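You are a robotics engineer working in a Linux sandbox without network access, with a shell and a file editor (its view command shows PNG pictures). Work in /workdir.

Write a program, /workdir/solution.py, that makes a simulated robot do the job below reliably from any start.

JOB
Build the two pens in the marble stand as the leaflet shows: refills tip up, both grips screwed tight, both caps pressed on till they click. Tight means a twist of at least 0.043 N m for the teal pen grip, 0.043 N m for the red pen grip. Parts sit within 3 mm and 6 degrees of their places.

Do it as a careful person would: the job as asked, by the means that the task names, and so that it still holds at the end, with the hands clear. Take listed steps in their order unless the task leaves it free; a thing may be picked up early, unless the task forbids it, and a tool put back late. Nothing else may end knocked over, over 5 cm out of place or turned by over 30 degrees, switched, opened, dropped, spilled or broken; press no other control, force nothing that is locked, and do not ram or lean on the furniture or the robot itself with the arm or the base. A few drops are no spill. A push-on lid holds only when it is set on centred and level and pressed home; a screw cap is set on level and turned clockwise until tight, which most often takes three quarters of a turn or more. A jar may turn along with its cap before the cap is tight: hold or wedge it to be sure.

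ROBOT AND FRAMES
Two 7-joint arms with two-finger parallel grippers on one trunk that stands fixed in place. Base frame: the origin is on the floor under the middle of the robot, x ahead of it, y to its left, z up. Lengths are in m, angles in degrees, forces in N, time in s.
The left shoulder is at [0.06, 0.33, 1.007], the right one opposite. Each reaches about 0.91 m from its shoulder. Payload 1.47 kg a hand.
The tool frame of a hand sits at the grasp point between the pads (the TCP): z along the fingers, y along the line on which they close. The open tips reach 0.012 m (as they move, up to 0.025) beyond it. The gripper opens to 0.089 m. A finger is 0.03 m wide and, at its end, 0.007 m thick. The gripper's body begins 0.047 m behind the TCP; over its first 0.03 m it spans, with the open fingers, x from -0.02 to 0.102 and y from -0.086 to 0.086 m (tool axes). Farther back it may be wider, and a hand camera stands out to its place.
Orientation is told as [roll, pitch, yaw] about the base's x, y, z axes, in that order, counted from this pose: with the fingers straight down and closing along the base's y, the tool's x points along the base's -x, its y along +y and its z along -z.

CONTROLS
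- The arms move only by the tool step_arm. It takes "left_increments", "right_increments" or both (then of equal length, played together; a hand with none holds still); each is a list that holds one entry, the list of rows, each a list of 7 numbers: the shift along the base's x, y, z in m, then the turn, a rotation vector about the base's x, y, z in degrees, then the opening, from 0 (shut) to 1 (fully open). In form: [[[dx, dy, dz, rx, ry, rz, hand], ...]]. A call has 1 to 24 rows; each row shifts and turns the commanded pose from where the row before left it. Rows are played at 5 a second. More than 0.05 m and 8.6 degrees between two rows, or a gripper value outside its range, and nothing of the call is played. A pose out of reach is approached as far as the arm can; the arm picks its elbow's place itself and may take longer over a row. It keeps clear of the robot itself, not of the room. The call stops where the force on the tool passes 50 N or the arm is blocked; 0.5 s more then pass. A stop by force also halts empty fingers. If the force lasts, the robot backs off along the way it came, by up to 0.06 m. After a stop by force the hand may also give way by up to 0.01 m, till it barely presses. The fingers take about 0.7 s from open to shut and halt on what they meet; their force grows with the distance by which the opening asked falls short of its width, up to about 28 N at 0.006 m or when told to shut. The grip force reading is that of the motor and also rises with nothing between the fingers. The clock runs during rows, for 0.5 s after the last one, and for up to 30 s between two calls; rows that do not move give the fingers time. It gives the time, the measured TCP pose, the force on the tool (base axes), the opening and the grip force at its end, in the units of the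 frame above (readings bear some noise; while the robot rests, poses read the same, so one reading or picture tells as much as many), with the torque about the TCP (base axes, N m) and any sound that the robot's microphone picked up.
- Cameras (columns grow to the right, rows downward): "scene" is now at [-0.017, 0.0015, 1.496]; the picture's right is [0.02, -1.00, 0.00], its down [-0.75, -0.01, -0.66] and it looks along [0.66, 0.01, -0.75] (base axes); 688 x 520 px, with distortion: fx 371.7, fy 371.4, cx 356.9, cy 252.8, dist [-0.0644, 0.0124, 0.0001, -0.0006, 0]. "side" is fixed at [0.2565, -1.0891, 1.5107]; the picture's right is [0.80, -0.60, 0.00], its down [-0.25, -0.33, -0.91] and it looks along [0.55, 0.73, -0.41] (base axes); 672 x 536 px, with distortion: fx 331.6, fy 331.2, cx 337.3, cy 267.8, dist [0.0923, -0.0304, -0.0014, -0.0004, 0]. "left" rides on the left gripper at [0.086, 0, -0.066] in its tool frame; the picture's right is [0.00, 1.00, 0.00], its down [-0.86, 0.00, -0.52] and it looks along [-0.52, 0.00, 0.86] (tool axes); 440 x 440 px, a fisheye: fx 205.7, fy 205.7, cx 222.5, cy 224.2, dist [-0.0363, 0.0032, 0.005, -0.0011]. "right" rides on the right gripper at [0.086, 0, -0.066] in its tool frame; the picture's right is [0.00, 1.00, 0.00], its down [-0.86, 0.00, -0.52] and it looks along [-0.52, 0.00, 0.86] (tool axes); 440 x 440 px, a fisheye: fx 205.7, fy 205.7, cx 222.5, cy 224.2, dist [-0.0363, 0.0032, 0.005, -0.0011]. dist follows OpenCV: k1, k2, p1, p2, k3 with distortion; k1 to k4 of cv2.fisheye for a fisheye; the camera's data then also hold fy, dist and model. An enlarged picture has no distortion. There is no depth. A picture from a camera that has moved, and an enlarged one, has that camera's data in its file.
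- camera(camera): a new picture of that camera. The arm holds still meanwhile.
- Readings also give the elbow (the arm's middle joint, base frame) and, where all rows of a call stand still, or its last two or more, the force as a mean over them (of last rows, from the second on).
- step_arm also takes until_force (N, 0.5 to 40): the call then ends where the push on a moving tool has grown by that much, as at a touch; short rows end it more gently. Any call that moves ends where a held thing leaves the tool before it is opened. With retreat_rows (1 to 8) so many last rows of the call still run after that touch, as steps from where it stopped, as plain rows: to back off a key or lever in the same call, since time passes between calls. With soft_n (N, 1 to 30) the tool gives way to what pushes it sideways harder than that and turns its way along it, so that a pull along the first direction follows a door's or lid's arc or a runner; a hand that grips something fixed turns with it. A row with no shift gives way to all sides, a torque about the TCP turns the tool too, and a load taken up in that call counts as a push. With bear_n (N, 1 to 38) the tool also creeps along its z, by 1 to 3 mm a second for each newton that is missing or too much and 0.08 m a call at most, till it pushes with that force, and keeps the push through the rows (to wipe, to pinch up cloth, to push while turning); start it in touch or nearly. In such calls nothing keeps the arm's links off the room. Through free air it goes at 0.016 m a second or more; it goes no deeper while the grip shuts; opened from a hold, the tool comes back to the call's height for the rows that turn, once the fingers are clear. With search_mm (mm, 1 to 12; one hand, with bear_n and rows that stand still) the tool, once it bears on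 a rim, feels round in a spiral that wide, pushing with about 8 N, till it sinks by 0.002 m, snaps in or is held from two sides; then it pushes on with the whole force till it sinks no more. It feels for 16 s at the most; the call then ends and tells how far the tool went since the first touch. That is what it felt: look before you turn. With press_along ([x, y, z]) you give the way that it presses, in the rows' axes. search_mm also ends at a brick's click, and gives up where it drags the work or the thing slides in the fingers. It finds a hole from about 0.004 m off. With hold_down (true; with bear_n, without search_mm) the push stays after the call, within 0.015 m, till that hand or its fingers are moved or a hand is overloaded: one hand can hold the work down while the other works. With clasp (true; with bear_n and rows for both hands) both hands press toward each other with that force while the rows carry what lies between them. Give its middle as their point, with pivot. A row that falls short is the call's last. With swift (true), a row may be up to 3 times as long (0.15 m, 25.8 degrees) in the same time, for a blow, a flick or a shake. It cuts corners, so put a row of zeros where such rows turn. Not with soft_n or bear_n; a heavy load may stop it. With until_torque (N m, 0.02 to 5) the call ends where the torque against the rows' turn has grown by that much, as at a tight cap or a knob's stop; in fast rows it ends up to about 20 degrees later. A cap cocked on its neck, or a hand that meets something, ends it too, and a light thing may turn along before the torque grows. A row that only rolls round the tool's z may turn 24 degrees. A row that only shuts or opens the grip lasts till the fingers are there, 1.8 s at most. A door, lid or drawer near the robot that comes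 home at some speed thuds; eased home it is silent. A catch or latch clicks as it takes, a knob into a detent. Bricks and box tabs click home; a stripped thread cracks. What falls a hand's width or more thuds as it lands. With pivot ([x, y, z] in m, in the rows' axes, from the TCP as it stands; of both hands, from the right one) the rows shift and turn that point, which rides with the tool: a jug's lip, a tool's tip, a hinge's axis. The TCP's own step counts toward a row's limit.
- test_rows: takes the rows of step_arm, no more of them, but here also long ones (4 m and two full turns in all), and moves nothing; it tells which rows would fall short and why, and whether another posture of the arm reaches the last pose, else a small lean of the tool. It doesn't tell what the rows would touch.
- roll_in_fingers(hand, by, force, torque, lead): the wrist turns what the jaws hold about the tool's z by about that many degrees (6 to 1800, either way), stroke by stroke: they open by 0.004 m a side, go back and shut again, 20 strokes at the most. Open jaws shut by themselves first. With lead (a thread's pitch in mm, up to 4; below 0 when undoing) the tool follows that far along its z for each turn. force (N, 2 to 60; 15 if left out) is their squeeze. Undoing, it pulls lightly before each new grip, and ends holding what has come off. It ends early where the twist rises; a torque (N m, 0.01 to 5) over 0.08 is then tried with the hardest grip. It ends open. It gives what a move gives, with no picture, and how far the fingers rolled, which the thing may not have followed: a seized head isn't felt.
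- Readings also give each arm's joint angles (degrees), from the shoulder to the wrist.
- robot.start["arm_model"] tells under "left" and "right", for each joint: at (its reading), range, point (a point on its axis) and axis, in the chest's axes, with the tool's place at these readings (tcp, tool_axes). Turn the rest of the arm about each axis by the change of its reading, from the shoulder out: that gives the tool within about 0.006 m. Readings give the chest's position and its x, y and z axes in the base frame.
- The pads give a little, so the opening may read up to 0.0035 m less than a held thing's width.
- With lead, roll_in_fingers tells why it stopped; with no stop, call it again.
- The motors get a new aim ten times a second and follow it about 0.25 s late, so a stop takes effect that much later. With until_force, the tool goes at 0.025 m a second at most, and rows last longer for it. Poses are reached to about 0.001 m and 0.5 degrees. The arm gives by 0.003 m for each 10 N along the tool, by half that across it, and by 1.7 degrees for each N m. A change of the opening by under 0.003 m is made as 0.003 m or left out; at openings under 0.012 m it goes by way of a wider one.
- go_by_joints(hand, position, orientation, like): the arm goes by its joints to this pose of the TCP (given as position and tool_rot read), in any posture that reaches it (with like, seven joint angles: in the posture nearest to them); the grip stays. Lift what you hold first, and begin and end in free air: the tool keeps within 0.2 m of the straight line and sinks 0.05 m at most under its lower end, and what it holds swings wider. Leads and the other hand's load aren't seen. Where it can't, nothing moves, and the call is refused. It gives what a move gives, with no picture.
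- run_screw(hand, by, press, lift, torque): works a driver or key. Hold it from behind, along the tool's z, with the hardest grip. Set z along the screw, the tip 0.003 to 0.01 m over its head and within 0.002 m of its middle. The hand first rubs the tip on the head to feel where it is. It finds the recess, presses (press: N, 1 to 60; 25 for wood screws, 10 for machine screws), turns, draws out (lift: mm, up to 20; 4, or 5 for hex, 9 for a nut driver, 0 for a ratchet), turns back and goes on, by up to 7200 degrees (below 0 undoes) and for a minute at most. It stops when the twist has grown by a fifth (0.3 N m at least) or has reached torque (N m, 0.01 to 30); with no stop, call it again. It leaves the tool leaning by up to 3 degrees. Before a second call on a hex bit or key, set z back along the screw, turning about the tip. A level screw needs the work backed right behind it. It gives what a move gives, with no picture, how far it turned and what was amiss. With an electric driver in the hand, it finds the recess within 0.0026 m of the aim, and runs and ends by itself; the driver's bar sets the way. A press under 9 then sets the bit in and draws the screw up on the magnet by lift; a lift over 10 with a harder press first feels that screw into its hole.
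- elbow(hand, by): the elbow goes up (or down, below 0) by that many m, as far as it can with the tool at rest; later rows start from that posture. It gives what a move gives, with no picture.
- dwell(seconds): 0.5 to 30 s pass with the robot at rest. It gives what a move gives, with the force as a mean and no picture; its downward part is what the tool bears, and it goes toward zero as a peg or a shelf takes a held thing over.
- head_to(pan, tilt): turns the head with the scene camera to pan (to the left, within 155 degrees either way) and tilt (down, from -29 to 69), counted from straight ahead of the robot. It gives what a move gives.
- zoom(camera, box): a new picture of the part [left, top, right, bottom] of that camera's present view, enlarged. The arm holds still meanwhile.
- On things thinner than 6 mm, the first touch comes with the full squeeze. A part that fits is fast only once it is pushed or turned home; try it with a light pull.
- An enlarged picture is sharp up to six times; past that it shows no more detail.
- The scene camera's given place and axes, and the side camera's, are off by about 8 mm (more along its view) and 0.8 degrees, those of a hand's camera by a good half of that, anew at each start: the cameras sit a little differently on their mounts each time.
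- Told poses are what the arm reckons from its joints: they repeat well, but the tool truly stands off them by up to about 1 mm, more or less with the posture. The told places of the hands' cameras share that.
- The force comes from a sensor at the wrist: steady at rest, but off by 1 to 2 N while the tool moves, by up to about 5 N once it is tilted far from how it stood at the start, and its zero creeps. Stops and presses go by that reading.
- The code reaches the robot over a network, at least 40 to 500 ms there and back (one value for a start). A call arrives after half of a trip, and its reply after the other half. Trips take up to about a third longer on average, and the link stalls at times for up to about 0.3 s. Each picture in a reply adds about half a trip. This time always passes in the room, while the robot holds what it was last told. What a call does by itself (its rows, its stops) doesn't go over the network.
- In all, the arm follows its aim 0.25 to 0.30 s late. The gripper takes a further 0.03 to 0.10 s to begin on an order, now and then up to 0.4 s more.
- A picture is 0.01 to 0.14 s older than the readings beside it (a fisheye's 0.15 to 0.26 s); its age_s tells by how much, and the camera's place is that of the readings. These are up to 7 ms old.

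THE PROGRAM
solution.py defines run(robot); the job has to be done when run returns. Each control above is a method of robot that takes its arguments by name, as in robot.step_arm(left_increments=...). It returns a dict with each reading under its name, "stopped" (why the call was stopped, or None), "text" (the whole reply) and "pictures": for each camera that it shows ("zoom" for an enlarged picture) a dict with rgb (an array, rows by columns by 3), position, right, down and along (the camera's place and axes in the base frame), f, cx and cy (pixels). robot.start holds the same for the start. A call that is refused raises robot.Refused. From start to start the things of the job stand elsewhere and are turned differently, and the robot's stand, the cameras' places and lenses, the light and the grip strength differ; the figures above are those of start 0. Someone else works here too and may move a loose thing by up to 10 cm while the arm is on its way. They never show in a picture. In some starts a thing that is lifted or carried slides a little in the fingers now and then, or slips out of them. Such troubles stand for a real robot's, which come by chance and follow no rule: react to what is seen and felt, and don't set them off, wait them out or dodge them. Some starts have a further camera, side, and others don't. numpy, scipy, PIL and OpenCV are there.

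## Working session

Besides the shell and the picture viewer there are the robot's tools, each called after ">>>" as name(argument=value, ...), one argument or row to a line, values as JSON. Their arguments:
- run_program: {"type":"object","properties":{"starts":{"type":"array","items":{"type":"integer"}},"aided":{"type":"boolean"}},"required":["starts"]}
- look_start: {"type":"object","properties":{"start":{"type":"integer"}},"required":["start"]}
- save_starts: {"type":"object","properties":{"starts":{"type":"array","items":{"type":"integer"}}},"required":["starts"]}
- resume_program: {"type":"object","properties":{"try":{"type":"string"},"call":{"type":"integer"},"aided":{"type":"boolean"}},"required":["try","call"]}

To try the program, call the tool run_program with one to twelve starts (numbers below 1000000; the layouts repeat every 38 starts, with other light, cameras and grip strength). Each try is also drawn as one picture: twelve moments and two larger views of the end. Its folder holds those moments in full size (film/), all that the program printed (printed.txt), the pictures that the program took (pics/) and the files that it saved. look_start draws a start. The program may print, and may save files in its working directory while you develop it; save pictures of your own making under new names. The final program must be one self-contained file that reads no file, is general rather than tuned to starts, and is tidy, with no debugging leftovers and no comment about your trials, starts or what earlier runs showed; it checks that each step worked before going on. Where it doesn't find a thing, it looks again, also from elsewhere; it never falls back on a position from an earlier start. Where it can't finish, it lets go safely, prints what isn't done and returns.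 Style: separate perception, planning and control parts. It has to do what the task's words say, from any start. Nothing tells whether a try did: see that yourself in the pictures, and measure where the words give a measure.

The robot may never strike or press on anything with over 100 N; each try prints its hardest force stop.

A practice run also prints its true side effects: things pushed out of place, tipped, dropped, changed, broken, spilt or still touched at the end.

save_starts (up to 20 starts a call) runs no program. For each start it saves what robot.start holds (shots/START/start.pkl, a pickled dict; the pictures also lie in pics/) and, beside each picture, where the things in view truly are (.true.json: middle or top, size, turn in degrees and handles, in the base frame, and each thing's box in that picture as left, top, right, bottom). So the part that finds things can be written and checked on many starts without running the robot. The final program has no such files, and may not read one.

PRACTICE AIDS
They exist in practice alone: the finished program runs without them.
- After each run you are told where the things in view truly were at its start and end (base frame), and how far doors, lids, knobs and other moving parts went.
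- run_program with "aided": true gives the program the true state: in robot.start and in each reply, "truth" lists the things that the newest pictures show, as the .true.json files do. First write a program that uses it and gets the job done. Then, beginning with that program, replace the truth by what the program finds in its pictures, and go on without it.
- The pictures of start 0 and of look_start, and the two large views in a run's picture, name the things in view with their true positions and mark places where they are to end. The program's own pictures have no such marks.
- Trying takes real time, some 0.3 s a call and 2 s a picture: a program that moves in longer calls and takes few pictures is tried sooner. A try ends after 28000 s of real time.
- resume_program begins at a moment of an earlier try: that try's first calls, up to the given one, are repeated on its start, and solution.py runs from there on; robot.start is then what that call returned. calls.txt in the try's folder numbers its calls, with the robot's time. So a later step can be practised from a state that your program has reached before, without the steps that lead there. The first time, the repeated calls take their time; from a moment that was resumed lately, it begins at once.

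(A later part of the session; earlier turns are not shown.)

```bash
cd /workdir && awk '/>> fit cap teal/{c++} c==1' runs/025_start40/log.txt | cut -c1-250 | head -48
```

```text
[441 874] >> fit cap teal
[441 874] << plan_pick ('left', 'tilt', 90, 'held', [-2.0, 0.0, 17.8], 'gap', 0.0045, 'az', -78)
[441 874] >> take left
[442 881]    . r 22  [361.1, -460.0, 1120.2] F [-0.2, 0.2, 0.3] T [-0.01, -0.02, -0.01] op 0.0239 q [-43, -40, 13, 128, 10, 79, -10] 
[443 887]    . l 24  [597.5, 59.1, 1038.0] F [0.8, -0.3, 0.5] T [0.05, 0.14, 0.0] op 0.0281 q [4, 32, 36, 67, -19, 88, -42] 
[444 889]    . l 5  [597.0, 59.3, 926.6] F [1.2, 0.0, -0.1] T [0.02, 0.19, 0.0] op 0.0281 q [1, 33, 35, 84, -20, 70, -40] 
[445 889]   fit134 CAP q0.54 [596.1, 63.3, 753.8] d [-0.3, 0.7, 0.1] ax [10.6, -56.3, -1.6] yaw 100.6 [445]
[445 889] << refind ([600.5, 39.7, 753.1], [('teal pen cap', [600.0, 43.0, 748.0], -169.0, 90)])
[446 892]    . l 7  [597.3, 59.8, 799.2] F [1.3, -0.6, 0.2] T [0.1, 0.21, 0.0] op 0.0281 q [3, 42, 30, 92, -26, 55, -37] 
[447 892]   fit135 CAP q0.55 [597.5, 60.1, 753.8] d [1.4, -3.2, -0.0] ax [10.6, -56.3, -1.6] yaw 100.5 [447]
[447 892] << refind ([601.9, 36.5, 753.1], [('teal pen cap', [600.0, 43.0, 748.0], -169.0, 90)])
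[448 894]    . l 2  [598.3, 57.6, 799.6] F [1.6, -0.2, 0.2] T [0.04, 0.25, 0.01] op 0.0281 q [3, 42, 30, 91, -26, 55, -37] 
[449 896]    . l 6 {'until_force': 3} [597.7, 57.3, 775.5] F [1.3, 0.1, 0.4] T [0.0, 0.21, 0.01] op 0.0281 q [4, 44, 29, 92, -27, 52, -36] 
[450 898]    . l 2  [597.7, 57.4, 775.7] F [1.3, 0.0, 0.2] T [0.02, 0.21, 0.0] op 0.0281 q [4, 44, 29, 92, -27, 52, -36] 
[451 900]    . l 5 {'until_force': 3} [599.0, 57.0, 771.3] F [1.1, -0.4, 0.4] T [0.06, 0.18, -0.01] op 0.0281 q [4, 45, 29, 92, -27, 52, -36] 
[452 902]    . l 2  [599.1, 57.0, 771.6] F [1.0, -0.2, 0.7] T [0.05, 0.17, -0.01] op 0.0167 q [4, 45, 29, 92, -27, 52, -36] 
[453 904]    . l 7  [598.5, 57.8, 796.7] F [1.3, -0.2, 0.3] T [0.05, 0.2, -0.01] op 0.0167 q [2, 43, 32, 91, -27, 55, -36] 
[453 904] >> insert teal
[454 910]    . l 24  [673.8, 27.2, 957.8] F [-1.0, 0.1, 1.5] T [0.1, 0.18, 0.06] op 0.0167 q [54, 35, -37, 120, -17, -41, 30] 
[455 913]    . l 11  [674.2, 27.0, 890.4] F [-1.2, 0.6, 2.1] T [0.16, 0.31, 0.02] op 0.0167 q [48, 63, -33, 108, 1, -76, 28] 
[456 913]   fit136 CAP q0.48 [690.5, 16.8, 887.6] d [1.5, -0.9, 0.0] ax [1.4, -1.0, 57.3] yaw -30.6 [456]
[456 913]   fit137 CAP q0.75 [694.7, 14.7, 881.4] d [5.7, -3.0, -6.2] ax [3.4, -2.0, 57.2] yaw -30.6 [456]
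[456 913] << find_in_hand ([696.1, 13.9, 905.3], 'guess', [689.1, 17.7, 911.6], [('teal pen cap', [694.0, 14.0, 905.0], 174.0, 179)])
[456 913]   fit138 RING q0.68 [669.9, 30.9, 836.3] d [-0.1, 1.1, 0.0] ax [0.0, 0.0, 57.3] yaw -0.3 [456]
[457 916]    . l 5  [648.8, 42.8, 889.7] F [-1.0, 0.6, 2.1] T [0.17, 0.33, 0.01] op 0.0167 q [48, 64, -32, 112, 4, -84, 27] 
[458 918]    . l 2  [648.8, 42.8, 889.8] F [-1.1, 0.5, 2.2] T [0.18, 0.34, 0.02] op 0.0167 q [48, 64, -32, 112, 4, -84, 27] 
[459 919]    . l 2  [648.8, 42.8, 889.8] F [-1.0, 0.7, 2.2] T [0.18, 0.34, -0.01] op 0.0167 q [48, 64, -32, 112, 4, -84, 27] 
[460 920]    . l 2  [648.8, 42.8, 889.8] F [-1.1, 0.6, 2.2] T [0.17, 0.34, 0.02] op 0.0167 q [48, 64, -32, 112, 4, -84, 27] 
[461 922]    . l 2  [648.9, 44.0, 889.7] F [-0.9, 0.7, 2.1] T [0.17, 0.32, -0.02] op 0.0167 q [48, 64, -32, 112, 4, -84, 27] 
[462 923]    . l 2  [647.9, 42.8, 889.6] F [-1.2, 0.9, 2.3] T [0.19, 0.34, -0.02] op 0.0167 q [48, 64, -32, 112, 4, -84, 27] 
[463 924]    . l 2  [648.8, 42.9, 889.6] F [-1.3, 0.7, 2.3] T [0.19, 0.35, 0.01] op 0.0167 q [48, 64, -32, 112, 4, -84, 27] 
[464 926]    . l 16 {'until_force': 3} [649.2, 42.8, 887.5] F [-1.3, 0.8, 3.5] T [0.18, 0.34, 0.01] op 0.0167 q [48, 64, -31, 111, 4, -84, 27] {'stopped': 'stopped in row 5 (left hand): the force on the tool changed by as much as was asked; the comma
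[464 926] >> insert teal
[465 932]    . l 24  [667.8, 29.8, 969.0] F [-0.7, 0.2, 0.6] T [0.03, 0.06, 0.02] op 0.0167 q [30, 22, -13, 112, -55, -12, 53] 
[466 936]    . l 14  [668.2, 30.1, 896.7] F [-1.2, 0.7, 1.9] T [0.16, 0.31, 0.02] op 0.0167 q [55, 70, -42, 107, 8, -79, 37] 
[467 938]    . l 2  [668.1, 30.3, 896.2] F [-0.8, 0.8, 1.9] T [0.16, 0.3, -0.04] op 0.0167 q [56, 70, -43, 107, 9, -79, 38] 
[468 938]   fit139 CAP q0.68 [689.3, 17.8, 889.0] d [0.3, -0.1, -0.0] ax [-0.3, 0.2, 57.3] yaw -30.2 [468]
[468 938]   fit140 CAP q0.75 [689.7, 17.6, 888.4] d [0.7, -0.3, -0.6] ax [0.6, -0.4, 57.3] yaw -30.2 [468]
[468 938] << find_in_hand ([689.9, 17.4, 912.4], 'guess', [688.9, 17.9, 913.0], [('teal pen cap', [687.0, 18.0, 912.0], 175.0, 174)])
[468 938]   fit141 RING q0.73 [668.3, 31.9, 836.3] d [-1.7, 2.0, 0.0] ax [0.0, 0.0, 57.3] yaw -0.3 [468]
[469 941]    . l 5  [645.8, 44.7, 887.2] F [-1.4, 0.2, 2.3] T [0.19, 0.36, 0.08] op 0.0167 q [57, 70, -42, 112, 10, -84, 38] 
[470 942]    . l 2  [647.0, 44.3, 889.7] F [-1.9, 0.4, 2.1] T [0.17, 0.34, 0.1] op 0.0167 q [57, 70, -42, 112, 10, -84, 38] 
[471 944]    . l 2  [645.9, 44.3, 889.5] F [-1.4, 0.3, 1.9] T [0.16, 0.31, 0.07] op 0.0167 q [57, 70, -42, 112, 10, -84, 38] 
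[472 945]    . l 2  [645.5, 44.6, 890.7] F [-1.4, 0.4, 2.2] T [0.17, 0.34, 0.06] op 0.0167 q [57, 70, -42, 112, 9, -84, 38] 
[473 947]    . l 2  [647.3, 44.4, 889.5] F [-1.5, 0.7, 2.2] T [0.19, 0.35, 0.03] op 0.0167 q [56, 70, -42, 112, 9, -84, 38] 
[474 948]    . l 2  [646.0, 44.2, 890.7] F [-1.3, 0.5, 1.9] T [0.17, 0.31, 0.04] op 0.0167 q [57, 70, -42, 112, 9, -84, 38] 
[475 949]    . l 2  [646.0, 44.2, 889.5] F [-1.2, 0.8, 2.1] T [0.17, 0.33, 0.0] op 0.0167 q [57, 70, -42, 112, 10, -84, 38] 
[476 951]    . l 2  [646.2, 45.2, 889.6] F [-1.2, 0.8, 2.0] T [0.17, 0.31, -0.01] op 0.0167 q [56, 70, -42, 112, 9, -84, 38] 
```

```bash
cd /workdir && wc -l src/* dev/* && ls runs | tail -5
```

```text
     17 src/00_head.py
    133 src/10_geometry.py
    205 src/20_shapes.py
    119 src/25_world.py
    253 src/30_vision.py
    251 src/40_survey.py
     81 src/45_closeup.py
     70 src/50_kinematics.py
    309 src/60_planning.py
    143 src/70_control.py
    196 src/75_workshop.py
    266 src/80_job.py
    143 dev/70_old.py
     36 dev/a1.py
      9 dev/a10.py
     17 dev/a11.py
     15 dev/a12.py
     20 dev/a2.py
     31 dev/a3.py
     17 dev/a4.py
     10 dev/a5.py
     10 dev/a6.py
     14 dev/a7.py
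     26 dev/a8.py
     26 dev/a9.py
      5 dev/build.sh
     38 dev/devlib.py
     38 dev/e1.py
     45 dev/e10.py
     22 dev/e11.py
     12 dev/e12.py
     12 dev/e13.py
     22 dev/e14.py
     16 dev/e15.py
     29 dev/e2.py
     24 dev/e3.py
     43 dev/e4.py
     45 dev/e5.py
     39 dev/e6.py
     43 dev/e7.py
     40 dev/e8.py
     14 dev/e9.py
     53 dev/ecommon.py
     71 dev/hooks.py
      9 dev/lay.py
     13 dev/mont.py
     44 dev/p1.py
     19 dev/p2.py
      0 dev/src_v1
     87 dev/xbase.py
     25 dev/xkin.py
   3225 totalwc: dev/src_v1: Is a directory
```

```bash
cd /workdir && cat src/00_head.py src/10_geometry.py src/20_shapes.py src/25_world.py
```

```text
"""Builds two rollerball pens in the marble stand, following the leaflet.

Barrels, rings, refills, grips and caps are found with the hand cameras, which calibrate
themselves on the stand's sockets. The file runs from geometry through perception, planning
and control to the job itself. Lengths are in m and angles in degrees.
"""
import contextlib
import copy
import itertools
from dataclasses import dataclass, field, replace
from functools import cached_property

import cv2
import numpy as np
from scipy.optimize import least_squares
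from scipy.spatial.transform import Rotation


# ======================================================================================
# Geometry
# ======================================================================================

EX, EY, UP = np.eye(3)
SIDES = ('left', 'right')
COLOURS = ('teal', 'red')


class Trouble(Exception):
    """A step did not work out."""


def unit(v):
    v = np.asarray(v, float)
    return v / np.maximum(np.linalg.norm(v, axis=-1, keepdims=True), 1e-12)


def ramp(values, low, high):
    return np.clip((values - low) / (high - low), 0, 1)


def cheapest(options):
    """Of (cost, ...) options the one with the least finite cost, or None."""
    return min((option for option in options if np.isfinite(option[0])), key=lambda option: option[0], default=None)


def turn(vector):
    """The rotation matrix (or matrices) of a rotation vector in degrees."""
    return Rotation.from_rotvec(np.asarray(vector, float), degrees=True).as_matrix()


def turn_vector(matrix):
    return Rotation.from_matrix(matrix).as_rotvec(degrees=True)


def wrap(angle, period=360.0):
    return (angle + period / 2) % period - period / 2


def heading(v):
    return float(np.degrees(np.arctan2(v[1], v[0])))


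def level(angle):
    """The level unit vector with this heading."""
    return np.array([np.cos(np.radians(angle)), np.sin(np.radians(angle)), 0.0])


def angle_between(a, b):
    return float(np.degrees(np.arccos(np.clip(unit(a) @ unit(b), -1, 1))))


def swing(a, b):
    """The smallest rotation that takes direction a to direction b."""
    return turn(unit(np.cross(a, b)) * angle_between(a, b))


def apart(a, b):
    """The level distance between two points."""
    return float(np.hypot(a[0] - b[0], a[1] - b[1]))


@dataclass(frozen=True)
class Pose:
    p: np.ndarray
    R: np.ndarray = field(default_factory=lambda: np.eye(3))

    def __matmul__(self, other):
        return Pose(self.p + self.R @ other.p, self.R @ other.R)

    def __call__(self, points):
        return np.asarray(points, float) @ self.R.T + self.p

    @property
    def inverse(self):
        return Pose(-self.R.T @ self.p, self.R.T)

    @property
    def axis(self):
        return self.R[:, 2]

    @property
    def yaw(self):
        return heading(self.R[:, 0])

    def at(self, height):
        """The point so far along the z axis."""
        return self.p + height * self.axis

    def shifted(self, shift):
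        return Pose(self.p + shift, self.R)

    def turned(self, rotation, about):
        return Pose(about + rotation @ (self.p - about), rotation @ self.R)

    def toward(self, other, share):
        rotation = turn(share * turn_vector(other.R @ self.R.T))
        return Pose(self.p + share * (other.p - self.p), rotation @ self.R)

    def gap(self, other):
        """Distance and angle to another pose."""
        return (float(np.linalg.norm(other.p - self.p)),
                float(np.linalg.norm(turn_vector(other.R @ self.R.T))))


def upright(point, yaw=0.0):
    return Pose(np.array(point, float), turn(UP * yaw))


def lying(point, axis):
    """A pose with its z axis along a direction, its y axis level and its x axis downward."""
    left = unit(np.cross(UP, axis))
    return Pose(np.array(point, float), np.array([np.cross(left, unit(axis)), left, unit(axis)]).T)


def tool_axes(azimuth, tilt):
    """Tool axes with the fingers leaning from straight down toward a heading, the camera on
    the upper side and the closing line level."""
    return turn(UP * azimuth) @ turn(-EY * tilt) @ np.diag([1.0, -1.0, -1.0])


TOLD_ZERO = np.diag([-1.0, 1.0, -1.0])


def axes_from_told(angles):
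    return Rotation.from_euler('xyz', angles, degrees=True).as_matrix() @ TOLD_ZERO


def told_from_axes(axes):
    return Rotation.from_matrix(axes @ TOLD_ZERO.T).as_euler('xyz', degrees=True).tolist()

# ======================================================================================
# Shapes of the things and of the gripper
# ======================================================================================

@dataclass(frozen=True)
class Band:
    """A slice of a thing along its z axis: a cone or tube, round or hexagonal."""
    z0: float
    z1: float
    r0: float
    r1: float
    bore: float = 0.0
    hexagonal: bool = False

    def contains(self, points):
        x, y, z = np.moveaxis(points, -1, 0)
        radius = np.hypot(x, y)
        outward = np.maximum(abs(y), 0.5 * abs(y) + 0.866 * abs(x)) if self.hexagonal else radius
        limit = self.r0 + (self.r1 - self.r0) * (z - self.z0) / (self.z1 - self.z0)
        return (z > self.z0) & (z < self.z1) & (outward < limit - 1e-4) & (radius >= self.bore)

    def skin(self, spacing=0.004):
        shares = np.linspace(0, 1, 2 + int((self.z1 - self.z0) / spacing))
        around = np.array([level(a) * (1.155 if self.hexagonal and a % 60 == 0 else 1) for a in range(0, 360, 30)])
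        return np.vstack([(self.r0 + s * (self.r1 - self.r0)) * around + (self.z0 + s * (self.z1 - self.z0)) * UP
                          for s in shares])


@dataclass(frozen=True)
class Block:
    """A box between two corners."""
    low: tuple
    high: tuple

    def contains(self, points):
        return np.all((points > np.array(self.low) + 2e-4) & (points < np.array(self.high) - 2e-4), axis=-1)

    def skin(self, spacing=0.005):
        x, y, z = (np.linspace(a, b, 2 + int((b - a) / spacing)) for a, b in zip(self.low, self.high))
        grid = np.stack(np.meshgrid(x, y, z, indexing='ij'), -1)
        inside = np.zeros(grid.shape[:3], bool)
        inside[1:-1, 1:-1, :-1] = True
        return grid[~inside]

    def outline(self):
        """The edges round the top."""
        (x0, y0, _), (x1, y1, z) = self.low, self.high
        return polygon([(x0, y0, z), (x1, y0, z), (x1, y1, z), (x0, y1, z)])

    def uprights(self):
        return tuple((np.r_[corner[:2], self.low[2]], corner) for corner, _ in self.outline())


@dataclass(frozen=True, eq=False)
class Shape:
    """A thing in its own frame. A part has its origin at its foot, and its z axis points to
    the end that is on top in the finished pen."""
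    body: tuple
    circles: tuple = ()     # (radius, height[, x, y]) of round edges that show in a picture
    flanks: tuple = ()      # bands whose outline shows in a picture
    lines: tuple = ()       # (start, end) of straight edges that show in a picture
    painted: tuple = ()     # bands that bear the thing's colour

    def contains(self, points):
        return np.any([piece.contains(points) for piece in self.body], axis=0)

    @cached_property
    def skin(self):
        """Points spread over the outside."""
        return np.vstack([piece.skin() for piece in self.body])

    @cached_property
    def length(self):
        return float(self.skin[:, 2].max())

    def edges(self, eye, spacing):
        """Points and tangents of the edges, as seen from an eye in the thing's frame."""
        points, tangents = [], []
        for radius, height, *middle in self.circles:
            a = np.linspace(0, 2 * np.pi, int(np.clip(2 * np.pi * radius / spacing, 12, 100)), False)
            points.append(np.c_[radius * np.cos(a), radius * np.sin(a), 0 * a] + [*(middle or (0, 0)), height])
            tangents.append(np.c_[-np.sin(a), np.cos(a), 0 * a])
        lines = list(self.lines)
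        for band in self.flanks:
            slope = (band.r1 - band.r0) / (band.z1 - band.z0)
            cosine = (band.r0 + slope * (eye[2] - band.z0)) / max(np.hypot(*eye[:2]), 1e-9)
            if abs(cosine) < 1:
                for sign in (-1, 1):
                    out = level(heading(eye) + sign * np.degrees(np.arccos(cosine)))
                    lines.append((band.r0 * out + band.z0 * UP, band.r1 * out + band.z1 * UP))
        for start, end in lines:
            seen_length = np.linalg.norm(np.cross(end - start, unit(eye - (start + end) / 2)))
            count = int(np.clip(seen_length / spacing, 2, 40))
            points.append(start + np.outer((np.arange(count) + 0.5) / count, end - start))
            tangents.append(np.tile(unit(end - start), (count, 1)))
        return np.vstack(points), np.vstack(tangents)

    def paint(self, eye):
        """Points on the coloured bands that face the eye."""
        return np.array([1.02 * band.r0 * level(heading(eye) + a) + z * UP for band in self.painted
                         for z in np.linspace(band.z0, band.z1, 9)[1:-1] for a in (-40, -20, 20, 40)])


def polygon(corners):
    corners = np.array(corners, float)
    return tuple(zip(corners, np.roll(corners, -1, axis=0)))


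def hexagon(apothem, height):
    return polygon([apothem / 0.866 * level(60 * k) + height * UP for k in range(6)])


SHOULDER = 0.088            # height of a barrel's shoulder, on which the ring rests
HEX_BODY = Band(0, SHOULDER, 0.0085, 0.0085, hexagonal=True)
NECK = Band(SHOULDER, 0.096, 0.0068, 0.0068, 0.0053)
NECK_RIMS = ((0.00533, NECK.z1), (0.00625, NECK.z1))
BARREL = Shape((HEX_BODY, NECK), NECK_RIMS, (NECK,),
               hexagon(0.0085, SHOULDER) + hexagon(0.0085, 0)
               + tuple((a, a + SHOULDER * UP) for a, _ in hexagon(0.0085, 0)), (HEX_BODY,))
BARREL_TOP = Shape(BARREL.body, NECK_RIMS, (), hexagon(0.0085, SHOULDER))
NECK_TOP = Shape(BARREL.body, NECK_RIMS)

RING_BAND = Band(0, 0.008, 0.0093, 0.0093, 0.0075)
RING = Shape((RING_BAND,), ((0.0093, 0.008), (0.0075, 0.008)), (RING_BAND,))

REFILL_BANDS = (Band(0, 0.103, 0.003, 0.003), Band(0.103, 0.107, 0.003, 0.0012),
                Band(0.107, 0.123, 0.0012, 0.0012), Band(0.123, 0.126, 0.0012, 0.0005))
REFILL = Shape(REFILL_BANDS, ((0.003, 0.0), (0.003, 0.006)), REFILL_BANDS, (), (Band(0, 0.006, 0.003, 0.003),))

GRIP_BANDS = (Band(0, 0.007, 0.005, 0.005), Band(0.007, 0.0085, 0.0082, 0.0082),
              Band(0.0085, 0.0285, 0.00595, 0.00595), Band(0.0285, 0.038, 0.00595, 0.00295))
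GRIP = Shape(GRIP_BANDS, ((0.0082, 0.0083), (0.00595, 0.0285), (0.00295, 0.038), (0.00175, 0.038)),
             GRIP_BANDS[:1] + GRIP_BANDS[2:], (), GRIP_BANDS[2:3])

CAP_BANDS = (Band(0, 0.0435, 0.0085, 0.0085), Band(0.0435, 0.046, 0.0085, 0.0085), Band(0.046, 0.048, 0.0085, 0.005))
CAP = Shape(CAP_BANDS, ((0.0085, 0.0), (0.0085, 0.0435), (0.0085, 0.046)), CAP_BANDS[:1], (), CAP_BANDS[:1])
CLIP_BAR = Block((0.0085, -0.00175, 0.013), (0.0106, 0.00175, 0.0455))      # on the cap's +x side
CLIP = Shape(CAP_BANDS + (CLIP_BAR,), (), (), CLIP_BAR.outline() + CLIP_BAR.uprights()[1:3])

# The stand, rack, board and leaflet have their origins on the table and x toward their backs.
STAND_TOP = 0.040
SOCKET_FLOOR = 0.008
SOCKET_PLACES = {'teal': 0.045 * EY, 'red': -0.045 * EY}
COLLAR = 0.015
STAND_BLOCK = Block((-0.040, -0.085, 0), (0.040, 0.085, STAND_TOP))
STAND = Shape((STAND_BLOCK,), tuple((COLLAR, STAND_TOP, *p[:2]) for p in SOCKET_PLACES.values()), (),
              STAND_BLOCK.outline())
SOCKET = Shape((Band(-0.001, 0, COLLAR, COLLAR, COLLAR),), ((COLLAR, 0.0),), (), hexagon(0.0088, 0))

RACK_BLOCK = Block((-0.080, -0.048, 0), (0.080, 0.048, 0.028))
RACK = Shape((RACK_BLOCK,), (), (), RACK_BLOCK.outline())

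PEG_TOPS = tuple((x, y, z) for x, z in ((-0.030, 0.015), (0.030, 0.024)) for y in (-0.026, 0.026))
BOARD_BLOCK = Block((-0.055, -0.048, 0), (0.055, 0.048, 0.012))
BOARD = Shape((BOARD_BLOCK, *(Block((x - 0.005, y - 0.005, 0.012), (x + 0.005, y + 0.005, z)) for x, y, z in PEG_TOPS)),
              tuple((0.0055, z, x, y) for x, y, z in PEG_TOPS), (), BOARD_BLOCK.outline())

LEAFLET_TOP = np.array([0.13, 0, 0.265])    # the sheet leans back from its lower edge to here
LEAFLET_CORNERS = [-0.21 * EY + 0.6 * LEAFLET_TOP, -0.21 * EY, 0.21 * EY, 0.21 * EY + 0.6 * LEAFLET_TOP]
LEAFLET_SHEET = np.array([s * LEAFLET_TOP + y * EY for s in np.linspace(0, 1, 21) for y in np.linspace(-0.21, 0.21, 36)])
LEAFLET = Shape((Block((0, -0.21, 0), (0.193, 0.21, 0.001)),), (), (), polygon(LEAFLET_CORNERS)[:3])

FULL_OPENING = 0.089
PAD_HALF_WIDTH = 0.016
CAMERA_MOUNT = Pose(np.array([0.086, 0, -0.066]),
                    np.array([[0, 1, 0], [-0.8562, 0, -0.5167], [-0.5167, 0, 0.8562]]).T)


def tip_reach(opening):
    """How far the finger tips stand beyond the TCP; the linkage swings them as they open."""
    return np.sqrt(0.055 ** 2 - (opening / 2 - 0.009) ** 2) - 0.030


def gripper_boxes(opening):
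    """The hand as boxes (low corner, high corner) in the tool frame, mirrored in y."""
    pad, tip = opening / 2, tip_reach(opening)
    knuckle = 0.062 + 0.27 * opening
    return np.array([
        [(-0.016, pad, tip - 0.010), (0.016, pad + 0.007, tip)],
        [(-0.016, pad, tip - 0.042), (0.016, pad + 0.013, tip - 0.010)],
        [(-0.014, pad + 0.002, -0.047), (0.014, pad + 0.022, tip - 0.042)],
        [(-0.014, pad + 0.002, -0.050), (0.014, knuckle - 0.012, tip - 0.052)],
        [(-0.014, 0.030, -0.085), (0.014, knuckle, tip - 0.062)],
        [(-0.020, 0, -0.062), (0.030, 0.052, -0.047)],
        [(-0.026, 0, -0.085), (0.034, 0.052, -0.062)],
        [(-0.038, 0, -0.160), (0.038, 0.052, -0.085)],
        [(-0.056, 0, -0.127), (-0.030, 0.019, -0.083)],
        [(0.030, 0, -0.130), (0.080, 0.010, -0.070)],
        [(0.068, 0, -0.098), (0.110, 0.020, -0.058)],
        [(-0.050, 0, -0.300), (0.050, 0.050, -0.160)]])


def box_distances(points, boxes):
    """Distances of tool-frame points from each of the mirrored boxes."""
    points = np.array(points, np.float32)
    points[..., 1] = abs(points[..., 1])
    boxes = boxes.astype(np.float32)
    squares = sum(np.maximum(np.maximum(boxes[:, 0, k] - points[..., k, None], points[..., k, None] - boxes[:, 1, k]), 0) ** 2
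                  for k in range(3))
    return np.sqrt(squares)


def box_corners(boxes):
    return np.array([(x, side * y, z) for box in boxes for x in box[:, 0] for y in box[:, 1]
                     for z in box[:, 2] for side in (-1, 1)])


# ======================================================================================
# What is known of the parts and where things are
# ======================================================================================

@dataclass(frozen=True, eq=False)
class Kind:
    """One kind of pen part. Heights in the pen count from the socket's floor."""
    name: str
    shape: Shape
    widths: tuple           # least and most between the pads
    seat: float             # height of its foot in the finished pen
    entry: float            # height at which its foot meets the pen on the way down
    engaged: float          # with its foot lower than this it may be let go
    pad_limit: float        # the pads that bring it have to stay above this height
    standing_holds: tuple   # heights on the part for the pads' lowest corner, the best first
    lying_holds: tuple      # the same for the middle of the pads, when it lies
    coloured: bool = False
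    slot: tuple = ()        # x and z of its foot in the rack
    travel: float = 0.0     # how far above its seat it rests until it is screwed or pressed

    @property
    def radius(self):
        return self.widths[0] / 2


BARRELS = Kind('barrel', BARREL, (0.017, 0.0197), 0.0, 0.032, 0.014, 0.035, (0.067, 0.076, 0.052),
               (0.066, 0.054, 0.042), True, (0.055, 0.006))
RINGS = Kind('ring', RING, (0.0186, 0.019), SHOULDER, NECK.z1, 0.0925, 0.089, (0.0015,), (0.014,))
REFILLS = Kind('refill', REFILL, (0.006, 0.006), 0.005, NECK.z1, 0.060, 0.0975, (0.088, 0.075),
               (0.086, 0.072, 0.058), False, (0.0, 0.006))
GRIPS = Kind('grip', GRIP, (0.0115, 0.0122), 0.089, 0.131, 0.0945, 0.0975, (0.011,), (0.027, 0.031), True,
             (-0.055, 0.021), 0.003)
CAPS = Kind('cap', CAP, (0.017, 0.0192), 0.098, 0.131, 0.116, 0.0975, (0.016,),
            (0.026, 0.021, 0.031, 0.016, 0.036, 0.011, 0.040, 0.006, 0.044, 0.002, 0.048), True, (), 0.002)
KINDS = (BARRELS, RINGS, REFILLS, GRIPS, CAPS)      # in the leaflet's order
RACK_COLUMNS = (0.026, -0.026)


@dataclass(eq=False)
class Part:
    kind: Kind
    colour: str             # None for rings and refills, which suit either pen
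    pose: Pose

    @property
    def middle(self):
        return self.pose.at(self.kind.shape.length / 2)

    @property
    def stands(self):
        return self.pose.axis[2] > 0.8

    @property
    def skin(self):
        return self.pose(self.kind.shape.skin)


class Scene:
    """The poses of the things on the table; None for one that has not been seen."""

    def __init__(self):
        self.stand = self.leaflet = self.rack = self.board = None
        self.loose, self.in_hand = [], []
        self.pens = {colour: [] for colour in COLOURS}

    @property
    def table(self):
        return self.stand.p[2]

    def in_pen(self, colour, height):
        """The pose of a part whose foot is at this height in a pen."""
        return self.stand @ upright(SOCKET_PLACES[colour] + (SOCKET_FLOOR + height) * UP)

    def has(self, kind, colour):
        return any(part.kind is kind for part in self.pens[colour])

    def supply(self, kind, colour):
        return [part for part in self.loose if part.kind is kind and part.colour in (colour, None)]

    def missing(self, kind, colour=None):
        """How many parts of a kind, or of that colour, are neither in a pen, nor in a hand, nor found."""
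        pens = [colour] if colour else COLOURS
        found = [part for part in self.loose + self.in_hand if part.kind is kind and (not colour or part.colour == colour)]
        return sum(not self.has(kind, pen) for pen in pens) - len(found)

    def with_part(self, old, new):
        """A copy of the scene in which one loose part is another."""
        scene = copy.copy(self)
        scene.loose = [new if part is old else part for part in self.loose]
        return scene

    def fixtures(self):
        return [(shape, pose) for shape, pose in ((STAND, self.stand), (RACK, self.rack), (BOARD, self.board)) if pose]

    def solids(self, without=()):
        parts = self.loose + [part for pen in self.pens.values() for part in pen]
        return self.fixtures() + [(part.kind.shape, part.pose) for part in parts if part not in without]

    def leaflet_sheet(self):
        """Points on the leaflet; while it is unseen, wherever it may be behind the stand."""
        if self.leaflet:
            return self.leaflet(LEAFLET_SHEET)
        return self.stand(LEAFLET_SHEET + 0.06 * EX)

    def obstacles(self, without=()):
        return np.vstack([pose(shape.skin) for shape, pose in self.solids(without)] + [self.leaflet_sheet()])

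    def ceiling(self):
        """The height above which nothing but the leaflet stands."""
        tops = [pose(shape.skin)[:, 2].max() for shape, pose in self.solids()]
        return max(*tops, self.table + 0.135)

    def support(self, point):
        """The height of what a thing at this place would rest on."""
        tops = [shape.body[0].high[2] for shape, pose in self.fixtures()
                if shape.body[0].contains(np.r_[pose.inverse(point)[:2], 0.005])]
        return self.table + max(tops, default=0.0)
```

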